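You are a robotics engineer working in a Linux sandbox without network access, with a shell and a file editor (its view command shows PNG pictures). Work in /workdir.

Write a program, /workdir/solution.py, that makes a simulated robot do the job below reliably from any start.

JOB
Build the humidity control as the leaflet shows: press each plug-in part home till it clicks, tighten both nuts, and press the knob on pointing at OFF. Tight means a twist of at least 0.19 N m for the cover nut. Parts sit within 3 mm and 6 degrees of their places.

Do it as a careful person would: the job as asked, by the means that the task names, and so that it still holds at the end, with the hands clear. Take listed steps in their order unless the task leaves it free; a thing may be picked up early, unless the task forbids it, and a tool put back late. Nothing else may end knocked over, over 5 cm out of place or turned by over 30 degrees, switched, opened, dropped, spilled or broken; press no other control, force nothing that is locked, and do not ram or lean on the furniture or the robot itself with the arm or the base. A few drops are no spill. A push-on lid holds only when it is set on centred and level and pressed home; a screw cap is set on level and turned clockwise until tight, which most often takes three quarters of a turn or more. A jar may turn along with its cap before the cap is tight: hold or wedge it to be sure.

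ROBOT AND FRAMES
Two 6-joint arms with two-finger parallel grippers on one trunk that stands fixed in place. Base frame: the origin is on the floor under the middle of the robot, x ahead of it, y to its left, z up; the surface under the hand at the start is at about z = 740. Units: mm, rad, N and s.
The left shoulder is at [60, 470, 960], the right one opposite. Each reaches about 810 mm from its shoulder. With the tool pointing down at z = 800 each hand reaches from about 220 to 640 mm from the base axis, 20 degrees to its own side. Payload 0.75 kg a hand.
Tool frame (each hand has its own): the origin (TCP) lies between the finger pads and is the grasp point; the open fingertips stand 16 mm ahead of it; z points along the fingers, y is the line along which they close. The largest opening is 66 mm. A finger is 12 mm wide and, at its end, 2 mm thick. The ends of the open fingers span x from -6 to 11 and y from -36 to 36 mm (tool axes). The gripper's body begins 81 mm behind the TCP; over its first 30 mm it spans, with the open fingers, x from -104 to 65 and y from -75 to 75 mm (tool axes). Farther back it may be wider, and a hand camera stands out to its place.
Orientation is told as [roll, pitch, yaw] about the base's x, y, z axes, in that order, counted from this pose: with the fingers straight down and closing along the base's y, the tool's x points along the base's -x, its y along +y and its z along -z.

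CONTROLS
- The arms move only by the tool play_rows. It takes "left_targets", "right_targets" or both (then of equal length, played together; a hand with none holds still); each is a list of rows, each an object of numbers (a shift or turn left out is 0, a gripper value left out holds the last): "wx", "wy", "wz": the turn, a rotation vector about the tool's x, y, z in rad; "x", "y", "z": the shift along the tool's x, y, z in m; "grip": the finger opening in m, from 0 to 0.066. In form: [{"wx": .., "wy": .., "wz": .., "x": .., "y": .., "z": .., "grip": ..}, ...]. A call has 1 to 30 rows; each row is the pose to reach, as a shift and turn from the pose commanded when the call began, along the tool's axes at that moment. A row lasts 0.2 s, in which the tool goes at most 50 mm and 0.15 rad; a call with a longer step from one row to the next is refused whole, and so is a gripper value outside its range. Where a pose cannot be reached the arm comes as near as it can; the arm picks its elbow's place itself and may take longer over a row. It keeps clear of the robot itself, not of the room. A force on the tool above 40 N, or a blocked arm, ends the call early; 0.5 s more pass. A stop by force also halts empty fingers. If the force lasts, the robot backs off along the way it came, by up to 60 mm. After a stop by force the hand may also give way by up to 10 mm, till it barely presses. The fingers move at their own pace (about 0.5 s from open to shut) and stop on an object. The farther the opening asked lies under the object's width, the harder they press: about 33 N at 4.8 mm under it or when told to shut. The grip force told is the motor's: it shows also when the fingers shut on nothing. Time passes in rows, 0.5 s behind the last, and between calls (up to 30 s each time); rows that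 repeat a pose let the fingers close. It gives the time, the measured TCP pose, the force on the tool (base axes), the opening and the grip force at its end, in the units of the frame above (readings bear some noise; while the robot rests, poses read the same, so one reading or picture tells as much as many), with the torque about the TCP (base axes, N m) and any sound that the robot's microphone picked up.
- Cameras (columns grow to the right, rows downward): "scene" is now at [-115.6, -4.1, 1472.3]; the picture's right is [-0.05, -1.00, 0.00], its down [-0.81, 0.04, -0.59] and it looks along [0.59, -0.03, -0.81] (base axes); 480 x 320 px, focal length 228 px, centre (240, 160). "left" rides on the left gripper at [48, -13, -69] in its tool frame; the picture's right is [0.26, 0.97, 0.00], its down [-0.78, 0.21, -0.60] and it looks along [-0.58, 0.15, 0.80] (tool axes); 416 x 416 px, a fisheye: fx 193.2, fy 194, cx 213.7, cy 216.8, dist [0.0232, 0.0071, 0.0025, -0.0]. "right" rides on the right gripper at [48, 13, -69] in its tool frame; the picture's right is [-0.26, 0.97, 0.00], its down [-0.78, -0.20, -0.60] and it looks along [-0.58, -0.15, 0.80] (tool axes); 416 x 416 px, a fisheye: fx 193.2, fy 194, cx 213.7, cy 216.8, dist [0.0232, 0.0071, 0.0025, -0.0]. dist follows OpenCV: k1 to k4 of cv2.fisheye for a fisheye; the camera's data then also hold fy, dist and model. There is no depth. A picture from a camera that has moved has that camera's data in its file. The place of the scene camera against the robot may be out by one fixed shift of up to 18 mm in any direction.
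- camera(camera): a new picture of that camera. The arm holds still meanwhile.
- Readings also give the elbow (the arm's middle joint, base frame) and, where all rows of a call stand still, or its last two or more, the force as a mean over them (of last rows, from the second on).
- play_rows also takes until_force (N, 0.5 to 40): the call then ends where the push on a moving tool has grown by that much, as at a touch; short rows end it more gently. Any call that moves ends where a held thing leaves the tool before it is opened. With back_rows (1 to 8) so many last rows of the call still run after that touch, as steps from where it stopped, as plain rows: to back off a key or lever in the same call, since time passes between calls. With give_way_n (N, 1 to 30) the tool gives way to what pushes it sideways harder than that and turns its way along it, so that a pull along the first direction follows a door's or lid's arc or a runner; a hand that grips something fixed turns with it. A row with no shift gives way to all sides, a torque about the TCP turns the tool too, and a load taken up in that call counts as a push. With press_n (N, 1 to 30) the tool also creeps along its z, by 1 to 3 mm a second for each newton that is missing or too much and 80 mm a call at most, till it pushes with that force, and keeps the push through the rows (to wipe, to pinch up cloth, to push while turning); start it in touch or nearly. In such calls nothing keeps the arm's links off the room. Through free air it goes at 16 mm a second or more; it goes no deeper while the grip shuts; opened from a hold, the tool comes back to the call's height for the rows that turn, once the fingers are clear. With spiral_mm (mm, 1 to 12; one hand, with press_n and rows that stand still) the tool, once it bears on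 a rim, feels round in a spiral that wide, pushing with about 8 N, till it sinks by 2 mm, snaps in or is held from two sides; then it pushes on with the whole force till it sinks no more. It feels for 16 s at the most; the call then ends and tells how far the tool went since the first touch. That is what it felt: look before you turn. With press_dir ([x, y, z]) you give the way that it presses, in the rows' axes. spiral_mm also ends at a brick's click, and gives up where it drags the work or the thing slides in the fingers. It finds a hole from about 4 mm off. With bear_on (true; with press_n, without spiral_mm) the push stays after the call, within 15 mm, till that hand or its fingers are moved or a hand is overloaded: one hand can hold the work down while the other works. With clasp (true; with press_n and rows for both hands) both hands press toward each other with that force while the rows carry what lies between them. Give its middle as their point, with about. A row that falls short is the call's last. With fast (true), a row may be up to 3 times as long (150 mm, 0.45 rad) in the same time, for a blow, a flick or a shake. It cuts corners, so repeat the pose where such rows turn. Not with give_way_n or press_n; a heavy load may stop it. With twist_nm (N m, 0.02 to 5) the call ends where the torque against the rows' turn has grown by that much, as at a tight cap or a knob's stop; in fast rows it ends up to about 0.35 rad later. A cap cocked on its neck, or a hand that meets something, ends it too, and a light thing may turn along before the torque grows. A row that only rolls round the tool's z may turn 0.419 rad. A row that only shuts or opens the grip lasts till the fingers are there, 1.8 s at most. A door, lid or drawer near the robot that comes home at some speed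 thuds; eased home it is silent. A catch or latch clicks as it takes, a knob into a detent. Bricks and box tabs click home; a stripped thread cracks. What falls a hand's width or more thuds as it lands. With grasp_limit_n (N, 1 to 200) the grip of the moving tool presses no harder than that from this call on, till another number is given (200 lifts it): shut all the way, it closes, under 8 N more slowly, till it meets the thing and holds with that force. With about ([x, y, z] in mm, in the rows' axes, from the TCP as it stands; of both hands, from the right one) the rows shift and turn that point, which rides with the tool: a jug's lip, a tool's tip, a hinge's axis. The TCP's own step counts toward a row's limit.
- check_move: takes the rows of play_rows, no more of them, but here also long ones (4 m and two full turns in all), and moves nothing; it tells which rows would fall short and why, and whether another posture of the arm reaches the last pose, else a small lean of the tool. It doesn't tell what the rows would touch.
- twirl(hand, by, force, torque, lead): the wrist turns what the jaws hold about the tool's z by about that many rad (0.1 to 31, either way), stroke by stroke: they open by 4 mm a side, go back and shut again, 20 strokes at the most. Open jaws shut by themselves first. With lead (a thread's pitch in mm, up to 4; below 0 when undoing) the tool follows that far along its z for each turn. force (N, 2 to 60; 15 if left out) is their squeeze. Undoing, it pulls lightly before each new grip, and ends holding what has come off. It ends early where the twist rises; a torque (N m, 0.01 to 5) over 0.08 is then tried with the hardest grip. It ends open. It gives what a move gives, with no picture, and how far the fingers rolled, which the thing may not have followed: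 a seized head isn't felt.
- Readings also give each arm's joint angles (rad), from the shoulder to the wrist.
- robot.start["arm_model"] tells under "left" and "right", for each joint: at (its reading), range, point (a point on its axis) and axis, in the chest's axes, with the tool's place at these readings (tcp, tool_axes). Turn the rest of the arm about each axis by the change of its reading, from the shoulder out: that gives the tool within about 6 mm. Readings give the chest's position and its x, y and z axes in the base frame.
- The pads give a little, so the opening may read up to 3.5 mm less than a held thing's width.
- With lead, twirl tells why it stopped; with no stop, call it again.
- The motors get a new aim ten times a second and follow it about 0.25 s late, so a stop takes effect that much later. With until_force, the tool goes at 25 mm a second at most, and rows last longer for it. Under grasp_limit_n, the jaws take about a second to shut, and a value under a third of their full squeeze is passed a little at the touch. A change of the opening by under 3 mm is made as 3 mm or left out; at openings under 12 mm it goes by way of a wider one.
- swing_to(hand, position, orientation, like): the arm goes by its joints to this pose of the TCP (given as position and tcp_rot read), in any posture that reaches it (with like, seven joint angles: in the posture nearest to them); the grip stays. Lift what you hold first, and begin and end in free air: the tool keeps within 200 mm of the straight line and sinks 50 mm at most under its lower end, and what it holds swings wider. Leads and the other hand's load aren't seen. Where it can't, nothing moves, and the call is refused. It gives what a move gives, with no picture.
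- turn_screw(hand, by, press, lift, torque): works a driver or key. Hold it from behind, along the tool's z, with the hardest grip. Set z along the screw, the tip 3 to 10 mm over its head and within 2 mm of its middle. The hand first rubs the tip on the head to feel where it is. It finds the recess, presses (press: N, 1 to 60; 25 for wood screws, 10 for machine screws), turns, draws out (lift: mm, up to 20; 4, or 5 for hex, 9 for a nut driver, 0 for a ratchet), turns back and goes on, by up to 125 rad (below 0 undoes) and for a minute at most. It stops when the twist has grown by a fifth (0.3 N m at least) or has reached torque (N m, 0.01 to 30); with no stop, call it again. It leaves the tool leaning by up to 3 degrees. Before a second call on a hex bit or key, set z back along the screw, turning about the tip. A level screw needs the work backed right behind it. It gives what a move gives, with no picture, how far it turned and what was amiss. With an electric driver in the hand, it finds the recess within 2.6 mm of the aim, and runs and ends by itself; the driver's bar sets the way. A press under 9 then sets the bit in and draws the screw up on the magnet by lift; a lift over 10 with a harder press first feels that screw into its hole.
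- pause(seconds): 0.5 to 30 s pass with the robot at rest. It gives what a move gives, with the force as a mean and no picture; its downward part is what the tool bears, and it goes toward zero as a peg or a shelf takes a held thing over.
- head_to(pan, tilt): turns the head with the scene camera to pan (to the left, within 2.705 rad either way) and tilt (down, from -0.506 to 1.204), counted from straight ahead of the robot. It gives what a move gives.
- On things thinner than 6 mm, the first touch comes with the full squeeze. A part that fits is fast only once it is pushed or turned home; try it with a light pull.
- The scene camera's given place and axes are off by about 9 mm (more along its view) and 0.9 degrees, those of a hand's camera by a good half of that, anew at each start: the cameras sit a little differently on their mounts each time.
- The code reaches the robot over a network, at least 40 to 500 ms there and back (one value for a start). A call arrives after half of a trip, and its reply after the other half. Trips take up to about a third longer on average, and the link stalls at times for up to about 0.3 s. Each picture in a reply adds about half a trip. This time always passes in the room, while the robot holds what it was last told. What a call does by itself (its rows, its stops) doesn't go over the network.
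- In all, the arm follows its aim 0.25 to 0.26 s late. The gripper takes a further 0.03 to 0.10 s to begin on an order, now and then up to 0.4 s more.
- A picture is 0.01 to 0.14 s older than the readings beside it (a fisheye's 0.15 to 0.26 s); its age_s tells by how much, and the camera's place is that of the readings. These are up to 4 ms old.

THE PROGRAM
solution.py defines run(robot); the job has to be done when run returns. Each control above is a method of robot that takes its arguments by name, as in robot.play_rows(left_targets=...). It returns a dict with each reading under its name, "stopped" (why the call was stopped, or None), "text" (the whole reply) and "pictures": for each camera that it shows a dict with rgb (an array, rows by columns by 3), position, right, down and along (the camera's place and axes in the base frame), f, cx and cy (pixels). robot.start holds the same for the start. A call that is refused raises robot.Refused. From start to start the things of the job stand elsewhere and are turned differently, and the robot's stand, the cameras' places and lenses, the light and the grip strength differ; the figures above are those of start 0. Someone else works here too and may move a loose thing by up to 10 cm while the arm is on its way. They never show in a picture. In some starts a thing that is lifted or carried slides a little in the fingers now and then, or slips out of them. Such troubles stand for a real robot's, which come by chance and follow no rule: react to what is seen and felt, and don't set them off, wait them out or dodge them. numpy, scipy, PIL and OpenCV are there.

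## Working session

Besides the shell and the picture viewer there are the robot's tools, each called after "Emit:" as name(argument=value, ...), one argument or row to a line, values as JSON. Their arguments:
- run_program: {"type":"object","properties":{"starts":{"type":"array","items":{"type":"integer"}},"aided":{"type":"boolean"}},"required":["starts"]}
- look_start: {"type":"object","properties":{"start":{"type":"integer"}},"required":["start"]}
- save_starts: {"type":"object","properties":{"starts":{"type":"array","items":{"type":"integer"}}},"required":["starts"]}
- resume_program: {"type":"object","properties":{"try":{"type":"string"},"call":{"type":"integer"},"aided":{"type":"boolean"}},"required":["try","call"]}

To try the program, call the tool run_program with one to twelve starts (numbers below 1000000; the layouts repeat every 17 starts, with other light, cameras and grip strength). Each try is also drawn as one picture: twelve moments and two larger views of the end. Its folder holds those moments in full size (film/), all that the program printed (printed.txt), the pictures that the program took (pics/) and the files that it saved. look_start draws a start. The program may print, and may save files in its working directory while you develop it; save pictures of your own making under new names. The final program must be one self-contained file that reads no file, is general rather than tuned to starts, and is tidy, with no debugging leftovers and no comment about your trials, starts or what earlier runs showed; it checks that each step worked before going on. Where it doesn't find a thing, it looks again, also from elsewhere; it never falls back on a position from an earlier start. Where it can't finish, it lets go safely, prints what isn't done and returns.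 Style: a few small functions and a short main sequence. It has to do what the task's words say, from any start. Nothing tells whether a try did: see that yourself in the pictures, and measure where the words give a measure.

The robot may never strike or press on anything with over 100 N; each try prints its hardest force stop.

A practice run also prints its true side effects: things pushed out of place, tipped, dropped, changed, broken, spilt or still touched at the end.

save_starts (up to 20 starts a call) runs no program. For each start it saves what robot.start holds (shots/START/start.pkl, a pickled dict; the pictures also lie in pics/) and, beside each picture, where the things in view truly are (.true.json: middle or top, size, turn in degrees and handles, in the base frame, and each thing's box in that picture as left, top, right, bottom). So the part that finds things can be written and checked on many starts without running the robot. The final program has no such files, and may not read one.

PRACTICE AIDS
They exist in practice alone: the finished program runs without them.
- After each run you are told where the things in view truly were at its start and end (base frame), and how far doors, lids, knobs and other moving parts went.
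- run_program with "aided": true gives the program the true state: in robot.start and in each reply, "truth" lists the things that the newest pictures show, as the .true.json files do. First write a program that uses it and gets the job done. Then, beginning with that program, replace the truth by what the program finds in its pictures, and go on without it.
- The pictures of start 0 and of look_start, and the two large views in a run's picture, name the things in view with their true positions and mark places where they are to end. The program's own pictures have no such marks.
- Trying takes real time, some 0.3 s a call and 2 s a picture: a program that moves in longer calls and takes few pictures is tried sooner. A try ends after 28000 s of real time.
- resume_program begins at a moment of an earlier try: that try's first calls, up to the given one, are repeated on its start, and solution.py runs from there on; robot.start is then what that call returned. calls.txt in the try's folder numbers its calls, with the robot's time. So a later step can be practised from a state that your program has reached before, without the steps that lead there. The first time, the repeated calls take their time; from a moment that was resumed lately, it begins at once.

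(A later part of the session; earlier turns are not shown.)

```bash
cd /workdir; wc -l src/*.py; cat src/a_geometry.py src/b_models.py
```

```text
  198 src/a_geometry.py
  105 src/b_models.py
  169 src/c_vision.py
  100 src/d_kinematics.py
  148 src/e_arm.py
   92 src/f_parts.py
  175 src/g_plan.py
  177 src/h_search.py
  257 src/i_bench.py
  238 src/j_moves.py
  123 src/k_job.py
 1782 total
import contextlib
import itertools

import cv2
import numpy as np
from scipy.spatial import ConvexHull
from scipy.spatial.transform import Rotation

X, Y, Z = np.eye(3)


# ---------------------------------------------------------------- poses (4 x 4 matrices, mm)

def unit(v):
    return v / np.maximum(np.linalg.norm(v, axis=-1, keepdims=True), 1e-12)


def turn(vector):
    return Rotation.from_rotvec(np.array(vector, float)).as_matrix()


def turn_vector(matrix):
    return Rotation.from_matrix(matrix).as_rotvec()


def pose(place=(0, 0, 0), axes=np.eye(3)):
    result = np.zeros(np.broadcast_shapes(np.shape(place)[:-1], np.shape(axes)[:-2]) + (4, 4))
    result[..., :3, :3], result[..., :3, 3], result[..., 3, 3] = axes, place, 1
    return result


def inverse(p):
    back = np.swapaxes(p[..., :3, :3], -1, -2)
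    return pose(-(back @ p[..., :3, 3:])[..., 0], back)


def apply(p, points):
    points = np.asarray(points, float)
    return points @ np.swapaxes(p[..., :3, :3], -1, -2) + (p[..., None, :3, 3] if points.ndim > 1 else p[..., :3, 3])


def shifted(p, shift):
    return pose(shift) @ p


def twisted(p, twist, pivot=None):
    """The pose turned by twist[3:] about the pivot (its own origin if none) and shifted by twist[:3]."""
    pivot = p[:3, 3] if pivot is None else pivot
    axes = turn(twist[3:])
    return pose(pivot - axes @ pivot + twist[:3], axes) @ p


def difference(goal, p):
    """The twist that takes p to the goal."""
    axes = goal[..., :3, :3] @ np.swapaxes(p[..., :3, :3], -1, -2)
    return np.concatenate([goal[..., :3, 3] - p[..., :3, 3], turn_vector(axes)], -1)


def distance(a, b):
    """How far two poses are apart, in mm and in degrees."""
    twist = difference(a, b)
    return np.linalg.norm(twist[..., :3], axis=-1), np.degrees(np.linalg.norm(twist[..., 3:], axis=-1))


def heading(vector):
    return np.arctan2(vector[1], vector[0])


def spread(mm, degrees):
    """Information matrix of a pose that is known this well; each figure is one value or one per axis."""
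    return np.diag(np.r_[np.broadcast_to(mm, 3), np.radians(np.broadcast_to(degrees, 3))] ** -2.0)


# ---------------------------------------------------------------- shapes made of convex solids

def box(x, y, z, colour):
    return np.array(list(itertools.product(x, y, z)), float), colour


def block(x, y, depth, width, z, colour):
    return box((x - depth / 2, x + depth / 2), (y - width / 2, y + width / 2), z, colour)


def disc(x, y, radius, z, colour, sides=16):
    angles = np.arange(sides) * 2 * np.pi / sides
    return np.array([(x + radius * np.cos(a), y + radius * np.sin(a), h) for h in z for a in angles]), colour


def frame(x, y, depth, width, wall, z, colour):
    """Four walls round a rectangular opening."""
    return ([block(x + s * (depth + wall) / 2, y, wall, width + 2 * wall, z, colour) for s in (-1, 1)]
            + [block(x, y + s * (width + wall) / 2, depth, wall, z, colour) for s in (-1, 1)])


def skin(solids, step):
    """Points about a step apart all over the solids' faces, and their corners."""
    points = []
    for corners, _ in solids:
        for a, b, c in corners[ConvexHull(corners).simplices]:
            count = int(2 * np.linalg.norm([b - a, c - b, a - c], axis=1).max() / step) + 1
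            u, v = np.array(np.tril_indices(count + 1))[..., None] / count
            points.append(a + u * (b - a) + v * (c - b))
    points = np.vstack(points)
    _, first = np.unique(np.round(points / step), axis=0, return_index=True)
    return np.vstack([points[first]] + [corners for corners, _ in solids])


class Shape:
    """Coloured convex solids, with points along their edges."""

    def __init__(self, solids, step=1.0):
        self.solids = solids
        self.colours = np.array([colour for _, colour in solids], float)
        self.corners = np.vstack([points for points, _ in solids])
        self.middles = np.array([(points.min(0) + points.max(0)) / 2 for points, _ in solids])
        self.radii = np.array([np.linalg.norm(p - m, axis=1).max() for (p, _), m in zip(solids, self.middles)])
        faces, edges, first = [], [], 0
        for points, _ in solids:
            planes, sides = self._hull(points)
            faces.append(planes)
            edges += [(first + a, first + b, n, m) for a, b, n, m in sides]
            first += len(points)
        self.is_box = np.array([len(planes) <= 6 for planes in faces])
        self.planes = np.tile(np.float32([0, 0, 0, -1]), (len(faces), max(map(len, faces)), 1))
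        for i, planes in enumerate(faces):
            self.planes[i, :len(planes)] = planes
        self._sample(*map(np.array, zip(*edges)), step)

    @staticmethod
    def _hull(points):
        hull = ConvexHull(points)
        alike = np.abs(hull.equations[:, None] - hull.equations).max(2) < 1e-4
        face = alike.argmax(1)
        sides = [(*np.delete(hull.simplices[i], k), hull.equations[i, :3], hull.equations[j, :3])
                 for i in range(len(face)) for k, j in enumerate(hull.neighbors[i]) if i < j and face[i] != face[j]]
        return hull.equations[np.unique(face)], sides

    def _sample(self, start, end, normal_a, normal_b, step):
        length = np.linalg.norm(self.corners[end] - self.corners[start], axis=1)
        count = np.round(length / step + 0.1).astype(int)
        edge = np.repeat(np.arange(len(count)), count)
        self.fraction = (np.arange(len(edge)) - np.repeat(np.cumsum(count) - count, count) + 0.5) / count[edge]
        self.start, self.end = start[edge], end[edge]
        along = self.corners[self.end] - self.corners[self.start]
        self.points = self.corners[self.start] + along * self.fraction[:, None]
        self.tangents = along / count[edge, None]
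        self.normal_a, self.normal_b = normal_a[edge], normal_b[edge]
        self.rounded = np.sum(self.normal_a * self.normal_b, 1) > 0.85
        self.rank = np.arange(len(edge)) * 0.618034 % 1

    def cast(self, origin, rays):
        """Distance, colour and normal of what each ray meets first (distance inf if nothing)."""
        to_middle = self.middles - origin
        along = np.float32(rays) @ np.float32(to_middle.T)
        outside = np.sum(to_middle ** 2, 1) - self.radii ** 2
        ray, solid = np.nonzero(along > np.where(outside > 0, np.sqrt(np.abs(outside)), -np.inf))
        depth, normals = np.full(len(ray), np.inf), np.zeros((len(ray), 3))
        height = np.float32(self.planes[..., :3] @ origin + self.planes[..., 3])
        for group, count in ((self.is_box[solid], 6), (~self.is_box[solid], self.planes.shape[1])):
            facing = self.planes[solid[group], :count, :3]
            slope = np.einsum("nkj,nj->nk", facing, np.float32(rays[ray[group]]))
            reach = -height[solid[group], :count] / np.where(slope == 0, 1e-9, slope)
            entries = np.where(slope < 0, reach, -np.inf)
            entry, leave = entries.max(1), np.where(slope >= 0, reach, np.inf).min(1)
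            depth[group] = np.where((entry <= leave) & (entry > 0), entry, np.inf)
            normals[group] = facing[np.arange(len(entry)), entries.argmax(1)]
        nearest = np.full(len(rays), np.inf)
        np.minimum.at(nearest, ray, depth)
        won = np.isfinite(depth) & (depth == nearest[ray])
        colour, normal = np.zeros((len(rays), 3)), np.zeros((len(rays), 3))
        colour[ray[won]], normal[ray[won]] = self.colours[solid[won]], normals[won]
        return nearest, colour, normal

    def facets(self, step):
        """For each colour of the surface: points about a step apart, and the area that each stands for, as a normal."""
        low, high, found = self.corners.min(0), self.corners.max(0), []
        counts = np.ceil((high - low) / step).astype(int)
        cells = low + (np.indices(counts).reshape(3, -1).T + 0.5) * (high - low) / counts
        for axis, side in itertools.product(range(3), (-1, 1)):
            origin = (low + high) / 2 + side * 3000 * np.eye(3)[axis]
            rays = unit(cells[cells[:, axis] == cells[0, axis]] - origin)
            depth, colour, normal = self.cast(origin, rays)
            area = np.prod(np.delete((high - low) / counts, axis)) * np.abs(normal[:, [axis]])
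            found.append(np.c_[colour, origin + rays * np.minimum(depth, 1e4)[:, None], normal * area][np.isfinite(depth)])
        colours, points, areas = np.split(np.float32(np.vstack(found)), 3, 1)
        return [(tuple(c), points[np.all(colours == c, 1)], areas[np.all(colours == c, 1)])
                for c in np.unique(colours, axis=0).astype(int).tolist() if tuple(c) != SLOT]


def cast(things, origin, rays):
    """Distance, colour, normal and index of the first of the (shape, pose) pairs that each ray meets."""
    depth, owner = np.full(len(rays), np.inf), np.full(len(rays), -1)
    colour, normal = np.zeros((len(rays), 3)), np.zeros((len(rays), 3))
    for i, (shape, at) in enumerate(things):
        d, c, n = shape.cast(apply(inverse(at), origin), rays @ at[:3, :3])
        nearer = d < depth
        depth[nearer], colour[nearer], normal[nearer], owner[nearer] = d[nearer], c[nearer], n[nearer] @ at[:3, :3].T, i
    return depth, colour, normal, owner


# ---------------------------------------------------------------- the kit and the gripper, as measured
# The working frame has its origin on top of the kit board's middle, x away from the robot and y to the left.
# Every part has its origin at the middle of its underside, and these same axes once it is fitted.

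WOOD, POCKET, TABLE_GREY, BOARD_GREEN = (190, 160, 113), (164, 124, 85), (140, 149, 148), (44, 92, 58)
WHITE, BLACK, SLOT, NAVY, SLATE = (220, 214, 200), (54, 52, 48), (65, 65, 62), (63, 72, 77), (72, 81, 86)
STEEL, BRASS, YELLOW = (140, 136, 132), (175, 138, 58), (228, 190, 52)
RED, PURPLE, GREEN, ORANGE = (205, 62, 54), (135, 84, 162), (80, 170, 98), (236, 134, 61)
BLUE, GREY = (62, 113, 184), (168, 171, 174)
BACKDROP = np.array([170.0, 160.0, 135.0])
LENS_CIRCLE = 222

TABLE_TOP, BOARD_SIZE, LEAFLET_FROM = -12, (320, 760), 215
CASE_PLACE, STAND_PLACE, PCB_LEVEL, COVER_LEVEL = (45, 0, 0), (70, 255, 8), 12, 7.5
STUDS, STUD_TOP, SOCKET_FLOOR, COVER_TOP, KNOB_LEVEL = (86, -86), 71, 3.6, 52, 64.5
SHAFT_DEPTH, THREAD, TIGHT, STROKE_OPENING = 12, 4, 0.21, 37
KNOB_HEIGHT, FOOT, FINGERTIP, PAD_MIDDLE, BITE = 19.8, 6, 15, 3.7, 1.5

FUSE, SENSOR, RELAY, PLUG = (9, 22, 24), (14, 26, 32), (28, 22, 35), (13, 28, 26)
PLUG_INS = [("red fuse", FUSE, RED, (-2, 30)), ("purple fuse", FUSE, PURPLE, (-2, 60)),
            ("sensor", SENSOR, WHITE, (-4, -48)),
            ("first relay", RELAY, YELLOW, (36, -5)), ("second relay", RELAY, YELLOW, (36, -52)),
            ("green plug", PLUG, GREEN, (-43, 60)), ("orange plug", PLUG, ORANGE, (-43, 20)),
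            ("blue plug", PLUG, BLUE, (-43, -20)), ("grey plug", PLUG, GREY, (-43, -60))]
POCKETS = [(325, RELAY), (265, RELAY), (195, FUSE), (145, FUSE), (80, SENSOR),
           (-80, PLUG), (-140, PLUG), (-200, PLUG), (-260, PLUG)]


def kit_shape():
    solids = [block(0, 0, *BOARD_SIZE, (TABLE_TOP, 0), WOOD), block(-148.8, 0, 12.5, 120, (0, 0.1), WHITE)]
    for y, (depth, width, _) in POCKETS:
        solids += frame(-95, y, depth - 2.3, width - 2.3, 5.2, (0, 6), POCKET)
    for side in (-1, 1):
        solids.append(block(STAND_PLACE[0], STAND_PLACE[1] + side * 60, 130, 8, (0, STAND_PLACE[2]), POCKET))
        solids.append(block(CASE_PLACE[0], side * 106.3, 39.5, 11.8, (0, 5.5), NAVY))
        solids += [block(CASE_PLACE[0] + end * 71.4, side * 74.5, 11.8, 27.5, (0, 5.5), NAVY) for end in (-1, 1)]
    return Shape(solids)


def case_shape():
    solids = [block(0, 0, 129, 199, (0, 4), WHITE)] + frame(0, 0, 123.5, 193, 3.5, (0, 17.3), WHITE)
    for y in STUDS:
        solids += [disc(0, y, 4.2, (4, 54), BRASS), disc(0, y, 3.1, (54, STUD_TOP), BRASS)]
    return Shape(solids + [disc(x, y, 5, (4, PCB_LEVEL), WHITE) for x in (-48, 48) for y in (-80, 0, 80)])


def pcb_shape():
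    solids = [block(0, 0, 120, 190, (0, 1.5), BOARD_GREEN), block(37, 52, 29, 35, (1.5, 29), NAVY),
              disc(0, 0, 11, (1.5, 19.5), STEEL), disc(0, 0, 3, (19.5, 70), STEEL)]
    for _, size, colour, (x, y) in PLUG_INS:
        solids += frame(x, y, size[0] - 3.5, size[1] - 3.5, 2.4, (1.5, 9.2), BLACK if size == RELAY else colour)
    solids += [disc(0, y, 4.8, (1.5, 1.55), SLOT) for y in STUDS]
    return Shape(solids + [disc(x, y, 4, (1.5, 12.3), BLACK) for x, y in ((-24, 84), (32, -83.5), (45, -83.5))])


def plug_in_shape(size, colour):
    depth, width, height = size
    foot_colour = {FUSE: STEEL, RELAY: BLACK}.get(size, colour)
    foot = np.vstack([block(0, 0, depth - 4 - 2 * cut, width - 4 - 2 * cut, (1 - cut, FOOT), colour)[0] for cut in (0, 1)])
    solids = [block(0, 0, depth - 0.35, width - 0.35, (FOOT + 0.2, height - 0.15), colour), (foot, foot_colour)]
    if size == PLUG:
        solids += [block(0, y, depth - 0.3, 4.5, (10.3, 14.8), SLOT) for y in (-8, 0, 8)]
    if size == SENSOR:
        solids += [block(0, y, depth - 0.3, 1.6, (18, height - 0.1), SLOT) for y in (-8, -4, 0, 4, 8)]
    return Shape(solids, 0.5)


def cover_shape():
    top = (COVER_TOP, COVER_TOP + 0.05)
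    return Shape([block(0, 0, 138, 208, (0, COVER_TOP), WHITE), disc(0, 0, 24.3, (COVER_TOP, 63.2), WHITE, 24),
                  disc(0, 0, 4.1, (63, 63.25), BLACK, 12), block(-55, 0, 22, 200, top, NAVY)]
                 + [disc(0, y, 3.6, top, BLACK, 12) for y in STUDS])


def nut_shape():
    return Shape([disc(0, 0, 12.35, (3, 12.7), BRASS, 24), disc(0, 0, 7.3, (0, 3), BRASS),
                  disc(0, 0, 3.2, (-0.05, 12.75), BLACK, 12)], 0.5)


def knob_shape():
    return Shape([disc(0, 0, 15.6, (0, KNOB_HEIGHT), SLATE, 24),
                  box((-1.4, 1.4), (3, 15.2), (KNOB_HEIGHT, KNOB_HEIGHT + 0.1), WHITE)], 0.5)


def finger_solids(opening):
    """The wedges, and the knuckles behind them, in the tool's frame."""
    tip = [(x, y, FINGERTIP) for x in (-1.3, 8.7) for y in (0, 1.3)]
    wedge = np.array(tip + [(18.2, 5, -35), (18.4, 23.2, -35), (-26, 7, -55), (-26, 23, -55)])
    roll = disc(15.4, -48.5, 9.7, (5.3, 29.7), BLACK)[0][:, [0, 2, 1]]
    foot = box((-22, 16.2), (5.9, 29), (-85, -52), BLACK)[0]
    return [[((points + Y * opening / 2) * (1, side, 1), BLACK) for points in group for side in (-1, 1)]
            for group in ([wedge], [roll, foot])]


def palm_solids(camera):
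    """The rail, the motor, the wrist and the two camera housings, in the tool's frame."""
    return [box((-32, 22), (-76, 76), (-108, -81), BLACK), disc(0, 0, 48, (-225, -108), BLACK),
            box((-106, -30), (-24, 24), (-145, -92), BLACK), box((20, 67), camera[1] + np.array([-18, 18]), (-104, -62), BLACK)]


TABLE = Shape([block(100, 0, 1000, 1600, (-40, TABLE_TOP), TABLE_GREY)], 500)
KIT = kit_shape()
WALLS = Shape([box((LEAFLET_FROM - 3, 500), (-250, 250), (-12, 400), WHITE), box((-500, -345), (-700, 700), (-12, 400), BLACK)], 500)
```

```bash
cd /workdir; cat src/d_kinematics.py src/e_arm.py
```

```text
# ---------------------------------------------------------------- an arm's joints, and how it differs from its readings

UPPER_ARM, FOREARM, HAND, ELBOW_SET = 305.8, 300.0, 199.7, 0.1963
LOWEST = np.array([-3.054, -1.815, 0.36, -3.054, 0.2, -3.054])
HIGHEST = np.array([3.054, 1.2217, 3.107, 3.054, 2.199, 3.054])
STIFFNESS = np.array([100, 250, 290, 80, 80, 10])


def about(axis, angles):
    angles = np.asarray(angles)
    return turn(np.outer(angles, axis)).reshape(*angles.shape, 3, 3)


def forward(sign, joints):
    """Tool poses in the robot's frame for rows of joint angles; sign is 1 for the right arm, -1 for the left."""
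    waist, shoulder, elbow, forearm, wrist, roll = np.moveaxis(joints, -1, 0)
    swung = about(Z, sign * waist)
    upper, lower = swung @ about(Y, shoulder + ELBOW_SET), swung @ about(Y, shoulder + elbow)
    axes = lower @ about(Z, sign * forearm) @ about(Y, wrist) @ about(Z, sign * roll)
    reach = UPPER_ARM * upper[..., 2] + FOREARM * lower[..., 2] + HAND * axes[..., 2]
    return pose(reach + (60, -470 * sign, 960), axes)


def backward(sign, tools):
    """Joint angles for tool poses in the robot's frame; out of reach, the elbow's angle is out of its range."""
    axes = tools[..., :3, :3]
    x, y, z = np.moveaxis(tools[..., :3, 3] - HAND * axes[..., 2] - (60, -470 * sign, 960), -1, 0)
    span = np.sqrt(x * x + y * y + z * z)
    waist = np.arctan2(y, x)
    lift = np.arccos(np.clip((UPPER_ARM ** 2 + span ** 2 - FOREARM ** 2) / (2 * UPPER_ARM * span), -1, 1))
    bend = np.arccos(np.clip((span ** 2 - UPPER_ARM ** 2 - FOREARM ** 2) / (2 * UPPER_ARM * FOREARM), -1, 1))
    upper = np.arctan2(np.hypot(x, y), z) - lift
    cos, sin = np.cos(waist)[..., None], np.sin(waist)[..., None]
    out, side = cos * axes[..., 0, :] + sin * axes[..., 1, :], cos * axes[..., 1, :] - sin * axes[..., 0, :]
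    cos, sin = np.cos(upper + bend)[..., None], np.sin(upper + bend)[..., None]
    below, along = cos * out - sin * axes[..., 2, :], sin * out + cos * axes[..., 2, :]
    return np.stack([sign * waist, upper - ELBOW_SET, bend + ELBOW_SET, sign * np.arctan2(side[..., 2], below[..., 2]),
                     np.arccos(np.clip(along[..., 2], -1, 1)), sign * np.arctan2(along[..., 1], -along[..., 0])], -1)


def jacobian(sign, joints):
    return difference(forward(sign, joints + 1e-5 * np.eye(6)), forward(sign, joints)).T / 1e-5


def slack(joints):
    """How far the joint nearest to an end of its range is from that end."""
    return np.minimum(joints - LOWEST, HIGHEST - joints).min(-1)


class Calibration:
    """An arm's true place against the kit board, its joint offsets and its camera's seat, learnt from pictures."""

    def __init__(self, sign, base, mount):
        self.sign, self.given_base, self.given_mount = sign, base, mount
        self.prior = np.r_[25, 25, 8, 0.01, 0.01, 0.03, 0.01, 0.01, 0.015, 0.06, 0.04, 0.06,
                           5, 5, 5, 0.007, 0.007, 0.007] ** -2.0
        self.values, self.covariance = np.zeros(18), np.diag(1 / self.prior)
        self.sightings = []
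        self.base, self.offsets, self.mount = self._unpack(self.values)

    def _unpack(self, values):
        return twisted(self.given_base, values[:6], np.zeros(3)), values[6:12], twisted(self.given_mount, values[12:])

    def tool(self, joints):
        return self.base @ forward(self.sign, joints + self.offsets)

    def joints(self, tools):
        return backward(self.sign, inverse(self.base) @ tools) - self.offsets

    def _cameras(self, values, joints):
        """Camera poses: against the kit board for a row of joint angles, against the fingers for a row of NaN."""
        base, offsets, mount = self._unpack(values)
        tools = base @ forward(self.sign, np.nan_to_num(joints) + offsets)
        return np.where(np.isnan(joints[:, :1, None]), mount, tools @ mount)

    def _linear(self, joints):
        cameras = self._cameras(self.values, joints)
        nudged = [difference(self._cameras(self.values + 1e-5 * step, joints), cameras) for step in np.eye(18)]
        return cameras, np.stack(nudged, -1) / 1e-5

    def expect(self, joints):
        """The camera's pose at these joint angles, and the information matrix of that."""
        cameras, slopes = self._linear(joints[None])
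        return cameras[0], np.linalg.inv(slopes[0] @ self.covariance @ slopes[0].T + np.linalg.inv(spread(0.5, 0.12)))

    def learn(self, joints, camera, information):
        trust = np.linalg.inv(np.linalg.inv(information + spread(100, 30)) + np.linalg.inv(spread(0.4, 0.1)))
        self.sightings.append((joints, camera, trust))
        joints, seen, trust = map(np.array, zip(*self.sightings))
        for first in (True, False, False):
            cameras, slopes = self._linear(joints)
            misses = difference(seen, cameras)
            weights = 1 / (1 + np.einsum("ni,nij,nj->n", misses, trust, misses) / 20)
            weights[-1] = 1 if first else weights[-1]
            pulls = weights[:, None, None] * slopes.transpose(0, 2, 1) @ trust
            self.covariance = np.linalg.inv((pulls @ slopes).sum(0) + np.diag(self.prior))
            self.values = self.values + self.covariance @ (np.einsum("nki,ni->k", pulls, misses) - self.prior * self.values)
        self.base, self.offsets, self.mount = self._unpack(self.values)


# ---------------------------------------------------------------- moving an arm

class Setback(Exception):
    """A step did not go as planned."""


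class Arm:
    """One arm. Its joints are soft and stick, so each is aimed past its goal."""

    def __init__(self, robot, name, kit):
        self.robot, self.name, self.sign = robot, name, 1 if name == "right" else -1
        self.heard = ""
        self.read(robot.start)
        self.seat = inverse(forward(self.sign, self.joints)) @ View(robot.start["pictures"][name]).camera
        self.model = Calibration(self.sign, inverse(kit), self.seat)
        self.hand, self.drift = Hand(self.seat[:3, 3]), np.eye(4)
        self.aim = self.joints
        self.load = self.hold = self.first_hold = self.width = None

    @property
    def tool(self):
        return self.drift @ self.model.tool(self.joints)

    @property
    def shoulder(self):
        return apply(self.model.base, (60, -470 * self.sign, 960))

    def joints_for(self, tools):
        return self.model.joints(inverse(self.drift) @ tools)

    def read(self, reply):
        self.reply, self.opening = reply, reply[self.name + "_opening"]
        self.heard += reply.get("heard", "")
        self.force = np.array(reply.get(self.name + "_mean force", reply[self.name + "_contact_force"]))
        self.joints = np.delete(reply[self.name + "_joint angles"], 2)
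        axes = Rotation.from_euler("xyz", reply[self.name + "_tcp_rot"]).as_matrix() * (-1, 1, -1)
        self.refine(pose(reply[self.name + "_position"], axes), 0.0005)

    def order(self, control, **arguments):
        try:
            self.read(control(**arguments))
        except self.robot.Refused as refusal:
            raise Setback(f"the {self.name} arm refused: {refusal}") from None

    def refine(self, tool, joint_error):
        """Sharpen the coarse joint readings with the reading of the tool's pose."""
        slopes = jacobian(self.sign, self.joints)
        pulls = slopes.T @ spread(0.1, 0.07)
        miss = difference(tool, forward(self.sign, self.joints))
        self.joints = self.joints + np.linalg.solve(pulls @ slopes + np.eye(6) / joint_error ** 2, pulls @ miss)

    def play(self, aims, grips=None, **options):
        """Play rows of aimed joint angles, each with a finger opening if grips are given."""
        for first in range(0, len(aims), 30):
            batch = np.array(aims[first:first + 30])
            steps = inverse(forward(self.sign, self.aim)) @ forward(self.sign, batch)
            table = np.c_[steps[:, :3, 3] / 1000, turn_vector(steps[:, :3, :3])]
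            if grips is not None:
                table = np.c_[table, np.clip(np.broadcast_to(grips, len(aims))[first:first + 30], 0, 66) / 1000]
            rows = [dict(zip(("x", "y", "z", "wx", "wy", "wz", "grip"), row)) for row in table.tolist()]
            self.order(self.robot.play_rows, **{self.name + "_targets": rows}, **options)
            self.aim = batch[-1]
            if self.reply["stopped"]:
                self.aim = self.joints
                raise Setback(f"the {self.name} arm was stopped: {self.reply['stopped']}")
            if "out of reach" in self.reply["text"]:
                self.resume()
                raise Setback(f"the {self.name} arm fell short")

    def between(self, start, end, pace):
        """Joint angles up to the end, so that the tool goes at most pace mm, or 1/300 of that in rad, a row."""
        tools = forward(self.sign, np.linspace(start, end, 21))
        mm, degrees = distance(tools[1:], tools[:-1])
        count = int(np.ceil(20 * max(mm.max(), 300 * np.radians(degrees.max()), 1e-6) / pace))
        return list(np.linspace(start, end, count + 1)[1:])

    def leads(self, joints):
        """How far the aim has to lie ahead of each joint, at the least, to move it backward and forward."""
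        load = np.hypot(*(forward(self.sign, joints)[:2, 3] - (60, -470 * self.sign))) / 700
        return np.array([[-3, -36 * load, -11, -3, -6, -3], [2, -10 * load, -4, 2, 0, 2]]) / 1000

    def sweep(self, route, pace=36, grip=None, **options):
        """Go briskly through a list of joint angles."""
        aims = [self.aim] + [np.minimum(joints + self.leads(joints).mean(0), HIGHEST - 0.002) for joints in route]
        self.play([row for a, b in zip(aims, aims[1:]) for row in self.between(a, b, pace)], grip, **options)

    def resume(self):
        """Aim the arm at where it is, by its joints, so that its aim is known exactly again."""
        aim = np.minimum(self.joints + self.leads(self.joints).mean(0), HIGHEST - 0.002)
        tool = forward(self.sign, aim)
        angles = Rotation.from_matrix(tool[:3, :3] * (-1, 1, -1)).as_euler("xyz")
        self.order(self.robot.swing_to, hand=self.name, position=tool[:3, 3].tolist(), orientation=angles.tolist(),
                   like=np.insert(aim, 2, 0).tolist())
        self.aim = aim

    def way_to(self, tool):
        """The joint motion toward a pose nearby; small errors are left to the joints that stick least."""
        size = np.abs(difference(tool, self.tool) * (1, 1, 1, 200, 200, 200)).max()
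        damping, way = np.diag(((0.002 + 0.003 * size) * np.array([1, 1, 0.7, 2, 2, 2])) ** -2), np.zeros(6)
        for _ in range(3):
            slopes = np.kron(np.eye(2), self.model.base[:3, :3]) @ jacobian(self.sign, self.joints + way + self.model.offsets)
            pulls = slopes.T @ spread((0.25, 0.25, 0.6), 0.4)
            miss = difference(tool, self.drift @ self.model.tool(self.joints + way))
            way = way + np.linalg.solve(pulls @ slopes + damping, pulls @ miss - damping @ way)
        return way

    def step(self, tool, pace=4, grip=None):
        """Go slowly to a pose nearby."""
        way, lead = self.way_to(tool), self.aim - self.joints
        if slack(self.joints + way) < -0.1:
            raise Setback(f"the {self.name} arm cannot reach there")
        backward_lead, forward_lead = self.leads(self.joints)
        lead = np.select([way < -0.001, way > 0.001], [np.minimum(lead, backward_lead), np.maximum(lead, forward_lead)], lead)
        aims = np.minimum(self.between(self.joints + lead, self.joints + way + lead, pace), HIGHEST - 0.002)
        self.play(self.between(self.aim, aims[0], 30) + list(aims[1:]), grip)

    def settle(self, tool, within=1.0, tries=4, leeway=1):
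        """Step to a pose till it is within so many mm and degrees, and in height within leeway times as many mm."""
        for _ in range(tries):
            miss = difference(tool, self.tool) * (1, 1, 1 / leeway, 57, 57, 57)
            if np.linalg.norm(miss.reshape(2, 3), axis=1).max() < within:
                break
            self.step(tool)

    def push(self, force):
        """Push the load straight down with that force: each joint is aimed ahead by its share of the torque."""
        slopes = jacobian(self.sign, self.joints)
        lever = forward(self.sign, self.joints)[:3, :3] @ self.hold[:3, 3]
        torques = (slopes[2] + np.cross(lever, Z) @ slopes[3:]) / 1000
        aim = np.minimum(self.aim - (force - self.force[2]) * torques / STIFFNESS, HIGHEST - 0.002)
        self.play(self.between(self.aim, aim, 10) + [aim] * 3)

    def relax(self):
        self.sweep([self.joints], 20)

    def bear_down(self, aims, force, **options):
        self.play(aims, press_n=force, press_dir=(-forward(self.sign, self.aim)[2, :3]).tolist(), **options)

    def seek(self, width):
        """Bear down lightly and feel round for a hole."""
        with contextlib.suppress(Setback):
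            self.bear_down([self.aim] * 3, 8, spiral_mm=width)
        self.resume()

    def grip(self, opening, force=200):
        self.play([self.aim] * 2, opening, grasp_limit_n=force)
```

```bash
cd /workdir; cat src/f_parts.py src/g_plan.py
```

```text
# ---------------------------------------------------------------- the parts, and the ways to hold them

def grasps(pinches, leans):
    """Tool poses, widths and costs for (closing axis, width, point, cost) pinches, leaning about that axis."""
    tools, widths, costs = [], [], []
    for closing, width, point, cost in pinches:
        down = -X if abs(closing[2]) > 0.5 else -Z
        along = about(closing, np.radians(leans)) @ down
        axes = np.stack([np.cross(closing, along), np.broadcast_to(closing, along.shape), along], -1)
        tools += list(pose(point - axes @ (PAD_MIDDLE, 0, FINGERTIP - BITE), axes))
        widths, costs = widths + [width] * len(leans), costs + [cost] * len(leans)
    return np.array(tools), np.array(widths), np.array(costs)


def round_pinches(diameter, height, cost=0.0, count=24):
    return [(axes[:, 0], diameter, Z * height, cost) for axes in about(Z, np.arange(count) * 2 * np.pi / count)]


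class Part:
    """A part: its shape and colour, how it can be held and can lie, where it belongs, and where it is."""

    def __init__(self, name, shape, colour, ways, rests, twins, seat, rise=45):
        self.name, self.shape, self.colour, self.rise = name, shape, colour, rise
        self.grasps, self.widths, self.costs = ways
        self.middle = (shape.corners.min(0) + shape.corners.max(0)) / 2
        self.size = np.ptp(shape.corners, axis=0)
        self.small = bool(self.size.max() < 50)
        self.round = self.small and twins != 2
        self.rests = turn(np.radians(rests))
        self.twins = pose(axes=about(Z, np.arange(twins) * 2 * np.pi / twins))
        self.skin = skin(shape.solids[:2], 3 if self.small else 6)
        self.facets = shape.facets(self.size.max() / 7 if self.small else 12)
        self.seat, self.pose, self.information, self.fitted = pose(CASE_PLACE) @ seat, None, None, False
        self.misses = []

    @property
    def centre(self):
        return apply(self.pose, self.middle)

    @property
    def flipped(self):
        return self.pose @ pose(2 * self.middle * (0, 1, 1), turn(X * np.pi))

    def is_seated(self, above=2.5):
        """Whether the part is at its seat, or at most so far above it."""
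        miss = difference(self.pose, self.seat @ self.twins)
        askew = np.linalg.norm(miss[:, 3:] * (1, 1, len(self.twins) < 3), axis=1).min()
        return np.hypot(*miss[0, :2]) < 2.5 and -2.5 < miss[0, 2] < above and askew < np.radians(5.5)

    def face(self, direction):
        """The normal of the part's side that is nearest to a direction, both in its own frame."""
        flat = len(self.twins) == 2 or abs(direction[2]) > 0.7
        return unit(direction * (np.abs(direction) == np.abs(direction).max() if flat else (1, 1, 0)))

    def squeezed(self, hold):
        """The pose in the tool's frame that the part takes when the fingers shut on it."""
        pinch = np.array([PAD_MIDDLE, 0, FINGERTIP - BITE])
        hold = twisted(hold, np.r_[0, 0, 0, np.cross(hold[:3, :3] @ self.face(hold[1, :3]), Y)], pinch)
        return shifted(hold, -Y * apply(hold, self.middle)[1])

    def resting(self, axes, x, y, level):
        """Poses with these axes, the middle over x and y and the lowest corner at that level."""
        place = -axes @ self.middle + (x, y, 0)
        place[..., 2] = level - (axes[..., 2, :] @ self.shape.corners.T).min(-1)
        return pose(place, axes)


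def plug_in(name, size, colour, socket):
    depth, width, height = size
    spots = [(Y, width, X * off, abs(off) / 5) for off in (0, 2.5, -2.5, 6, -6, 9.5, -9.5) if abs(off) < max(depth / 2 - 4, 3)]
    spots += [(X, depth, Y * off, 0.3 + abs(off) / 5) for off in (0, 6, -6) if size == RELAY or not off]
    pinches = [(side * axis, across, Z * level + off, cost + extra) for side in (-1, 1) for axis, across, off, cost in spots
               for level, extra in ((height - 10, 0), (height - 5, 0.6))]
    pinches += [(side * Z, height, Z * height / 2, 1) for side in (-1, 1)]
    rests = [(0, 0, 0), (0, 90, 0), (90, 0, 0), (180, 0, 0)]
    return Part(name, plug_in_shape(size, colour), colour, grasps(pinches, np.arange(-180, 180, 5)), rests, 2,
                pose((*socket, PCB_LEVEL + SOCKET_FLOOR)))


def all_parts():
    upright, leans = [(0, 0, 0)], np.arange(-80, 81, 5)
    pcb = Part("circuit board", pcb_shape(), BOARD_GREEN,
               grasps(round_pinches(22, 11) + round_pinches(6, 55, 1), leans), upright, 1, pose(Z * PCB_LEVEL), 70)
    cover = Part("cover", cover_shape(), WHITE, grasps(round_pinches(48.6, 59), leans), upright, 1, pose(Z * COVER_LEVEL), 90)
    nuts = [Part(f"{side} nut", nut_shape(), BRASS, grasps(round_pinches(24.7, 8), np.arange(-180, 180, 10)),
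                 upright + [(90, 0, 0), (180, 0, 0)], 24, pose((0, y, COVER_LEVEL + COVER_TOP)))
            for side, y in zip(("left", "right"), STUDS)]
    knob = Part("knob", knob_shape(), SLATE, grasps(round_pinches(31.2, 11), np.arange(-180, 180, 10)),
                upright + [(90, 0, 0), (180, 0, 0)], 1, pose(Z * (COVER_LEVEL + KNOB_LEVEL)))
    return pcb, [plug_in(*row) for row in PLUG_INS], cover, nuts, knob


# ---------------------------------------------------------------- planning where a hand can go

MARGINS, CROWDING = (0, 1, 2, 3.5, 6, 10), np.array([np.inf, 6, 2.5, 1, 0.4, 0.1, 0])
TAKE_GAP, RELEASE_GAP, SAFE_LEVEL, REGRASP_COST = 9, 5, 105, 5


class Relief:
    """The heights of things seen from above, a cell a millimetre, grown by each of the margins."""
    CORNER, CELLS = np.array([-400, -640]), np.array([800, 1280])

    def __init__(self, things):
        self.heights = np.full(self.CELLS, -500, np.float32)
        solids = [apply(at, corners) for shape, at in things for corners, _ in shape.solids]
        for corners in sorted(solids, key=lambda points: points[:, 2].max()):
            outline = cv2.convexHull(np.int32((corners[:, :2] - self.CORNER)[:, ::-1] * 8))
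            cv2.fillConvexPoly(self.heights, outline, corners[:, 2].max(), shift=3)
        self.trimmed = cv2.erode(self.heights, np.ones((3, 3)))
        brushes = [np.uint8(np.hypot(*np.mgrid[-10:11, -10:11]) <= margin) for margin in MARGINS]
        self.layers = np.dstack([cv2.dilate(self.heights, b) + 0.4 * m for b, m in zip(brushes, MARGINS)])

    def cells(self, points):
        return tuple(np.moveaxis(np.clip(np.int32(points[..., :2] - self.CORNER + 0.5), 0, self.CELLS - 1), -1, 0))

    def crowding(self, points):
        """A cost for each cloud of points that grows as it nears something, and is infinite if it touches."""
        return CROWDING[(points[..., 2:] > self.layers[self.cells(points)]).all(-2).sum(-1)]

    def free_spots(self):
        """The roomiest place on the kit board in each of several bands across it."""
        room = cv2.distanceTransform(np.uint8(self.heights < 0.5) & np.uint8(self.heights > -0.5), cv2.DIST_L2, 5)
        x, y = np.mgrid[-135:91:5, -350:351:5].reshape(2, -1)
        room = room[self.cells(np.c_[x, y])]
        best = [np.argmax(room * (np.abs(y - band) <= 50) * (1 + (x < -40))) for band in range(-300, 301, 100)]
        return [(x[i], y[i]) for i in best + [np.argmax(room * (y < 0))]]


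class Hand:
    """Points all over a gripper."""

    def __init__(self, camera):
        wedges, knuckles = finger_solids(0)
        self.palm = palm_solids(camera)
        groups = [(skin(wedges[k:k + 1], 2.5), side) for k, side in enumerate((-1, 1))]
        groups += [(skin(knuckles[k::2], 6), side) for k, side in enumerate((-1, 1))] + [(skin(self.palm, 9), 0)]
        self.points = np.vstack([points for points, _ in groups])
        self.sides = np.concatenate([np.full(len(points), side) for points, side in groups])
        self.bulk = skin(self.palm, 100)
        self.hull = self.cloud(66)[ConvexHull(self.cloud(66)).vertices]

    def cloud(self, openings):
        return self.points + (np.asarray(openings)[..., None] * self.sides / 2)[..., None] * Y

    def lowest(self, tools):
        return (tools[..., 2, :3] @ self.hull.T).min(-1) + tools[..., 2, 3]


def tilt(tools):
    return np.degrees(np.arccos(np.clip(-tools[..., 2, 2], -1, 1)))


def leaning(bearings, tilts):
    """Tool axes for every bearing and tilt (degrees) with the fingers closing level, the camera below and above."""
    axes = about(Z, np.radians(bearings))[:, None, None] @ about(Y, np.pi - np.radians(tilts))[:, None]
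    return (axes @ about(Z, [0, np.pi])).reshape(-1, 3, 3)


def near_body(arm, joints):
    """Whether the hand would meet the beam in front of the robot, or the foot of an arm."""
    x, y, z = apply(forward(arm.sign, joints), arm.hand.bulk).T
    return np.any((x < 174) & (z < 838) | (x < 150) & (z < 960) & (np.abs(y) > 380), 0)


def posture_cost(arm, tools, floor=TABLE_TOP, rise=50):
    """A cost for each tool pose, and the way up from it, that grows near the ends of the joints' ranges."""
    cost = np.full(tools.shape[:-2], np.inf)
    likely = (tilt(tools) < 81) & (arm.hand.lowest(tools) > floor)
    tools, rise = tools[likely], np.broadcast_to(rise, cost.shape)[likely]
    joints = arm.model.joints(tools)
    margin = np.minimum(slack(joints), 3 * slack(arm.model.joints(shifted(tools, rise[:, None] * Z))))
    near = (margin > 0) & (tools[:, 0, 3] < 0)
    margin[near] *= ~near_body(arm, joints[near])
    weakness = 20 * np.maximum(joints[:, 1] - HIGHEST[1] + 0.13, 0)
    cost[likely] = np.where(margin > 0.012, 0.05 / np.maximum(margin, 0.012) + weakness + (tilt(tools) / 55) ** 4, np.inf)
    return cost


def resting_places(part, relief):
    """Poses in which the part could be put down for another grasp, and how unsteady each is."""
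    yaws = about(Z, np.radians(np.arange(0, 360, 30 if part.small else 15)))
    spins = about(Z, np.radians(np.arange(0, 360, 60 if part.round else 180)))
    rests = part.rests[:1] if part.round and part.pose[2, 2] > 0.7 else part.rests
    poses, costs = [], []
    for rest, (x, y) in itertools.product(rests, relief.free_spots()):
        extent = np.abs(rest) @ part.size
        places = part.resting((yaws[:, None] @ rest @ spins[:1 if abs(rest[2, 2]) > 0.5 else None]).reshape(-1, 3, 3), x, y, 0)
        room = relief.crowding(apply(shifted(places, 4.2 * Z), part.skin))
        poses += list(places[room < 0.5])
        costs += list(room[room < 0.5] + 2 * max(extent[2] / extent[:2].min() - 1, 0) ** 2)
    return np.reshape(poses, (-1, 4, 4)), np.array(costs)


def starting_poses(part, held):
    """Poses at which to aim a grasp, with the play in the fingers and the cost of each. The fingers square up
    a part that lies askew, and can take it a little high."""
    skews = (0, -10, 10, -20, 20, -30, 30) if len(part.twins) == 2 and not held else (0,)
    skew, high = np.array(list(itertools.product(skews, (0, 2) if part.small and not held else (0,)))).T
    poses = [twisted(part.pose, np.r_[0, 0, h, 0, 0, np.radians(s)], part.centre) for s, h in zip(skew, high)]
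    return np.array(poses), TAKE_GAP + 0.35 * np.abs(skew) - 1.5 * high, 1.5 * (skew / 10) ** 2 + 1.5 * high


def mistrust(part, tools):
    """A cost for each tool pose that is like one that has failed."""
    cost = np.zeros(tools.shape[:-2])
    for miss in part.misses:
        near = np.linalg.norm(tools[..., :3, 3] - miss[:3, 3], axis=-1) < 12
        cost += 3.5 * near * (np.sum(tools[..., :3, :3] * miss[:3, :3], (-2, -1)) > 2.95)
    return cost


def plan(arms, part, relief, goals):
    """The next move on the cheapest way to a goal: arm, grasp, opening, the pose to carry the part to, and
    whether that is a goal; None if there is no way. If an arm holds the part, the way begins with that hold."""
    holder = next((arm for arm in arms if arm.load is part), None)
    ways = np.concatenate([part.grasps, [inverse(holder.hold)]]) if holder else part.grasps
    widths, way_costs = np.r_[part.widths, holder.opening if holder else []], np.r_[part.costs, [0] * bool(holder)]
    if not part.small and not holder:
        own = Relief([(part.shape, np.eye(4))])
        way_costs = way_costs + [own.crowding(apply(way, arms[0].hand.cloud(width + TAKE_GAP))) for way, width in zip(ways, widths)]
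    starts, start_gaps, start_costs = starting_poses(part, holder)
    places, place_costs = resting_places(part, relief)
    states = np.concatenate([starts, goals, places])
    first_goal, first_place = len(starts), len(starts) + len(goals)
    gaps = np.r_[start_gaps, [RELEASE_GAP] * len(goals), [TAKE_GAP] * len(places)]
    tools = states[:, None] @ ways
    floors = np.where(np.arange(len(states)) < first_place, TABLE_TOP, 0.5)[:, None]
    rises = np.r_[[35] * len(starts), [part.rise] * len(goals), [45] * len(places)][:, None]
    costs = np.stack([posture_cost(arm, tools, floors, rises) for arm in arms], 1) + (way_costs + mistrust(part, tools))[:, None]
    costs[:first_goal] += start_costs[:, None, None] + (tools[:first_goal, None, :, 2, 1] / 0.5) ** 4
    checked = np.zeros(len(states), bool)
    if holder:
        costs[0], checked[0] = np.inf, True
        costs[0, arms.index(holder), -1] = 0
        costs[1:, 1 - arms.index(holder), -1] = np.inf
    while route := cheapest_route(costs.reshape(len(states), -1), first_goal, first_place, place_costs + REGRASP_COST):
        fresh = next((state for state, _ in route if not checked[state]), None)
        if fresh is None:
            (start, action), (end, _) = route[:2]
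            arm, way = divmod(action, len(ways))
            return arms[arm], inverse(part.pose) @ tools[start, way], widths[way] + gaps[start], states[end], end < first_place
        for arm, row in zip(arms, costs[fresh]):
            open_to = np.flatnonzero(np.isfinite(row))
            for some in np.array_split(open_to, 1 + len(open_to) // 40):
                row[some] += relief.crowding(apply(tools[fresh, some], arm.hand.cloud(widths[some] + gaps[fresh])))
        checked[fresh] = True


def cheapest_route(costs, first_goal, first_place, place_costs):
    """(state, grasp) pairs from a start to a goal, where costs[state, grasp] is paid at both ends of each move."""
    to_go = np.full((5, len(costs)), np.inf)
    to_go[:, first_goal:first_place] = 0
    holding = [(costs + to_go[0, :, None]).min(0)]
    for stops in range(1, len(to_go)):
        to_go[stops, first_place:] = (costs[first_place:] + holding[-1]).min(1) + place_costs
        holding.append((costs + to_go[stops, :, None]).min(0))
    state = (costs[:first_goal] + holding[-1]).min(1).argmin()
    if not np.isfinite(costs[state] + holding[-1]).any():
        return None
    route = []
    for stops in reversed(range(len(to_go))):
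        route.append((state, (costs[state] + holding[stops]).argmin()))
        state = (costs[:, route[-1][1]] + to_go[stops]).argmin()
        if state < first_place:
            return route + [(state, None)]
```

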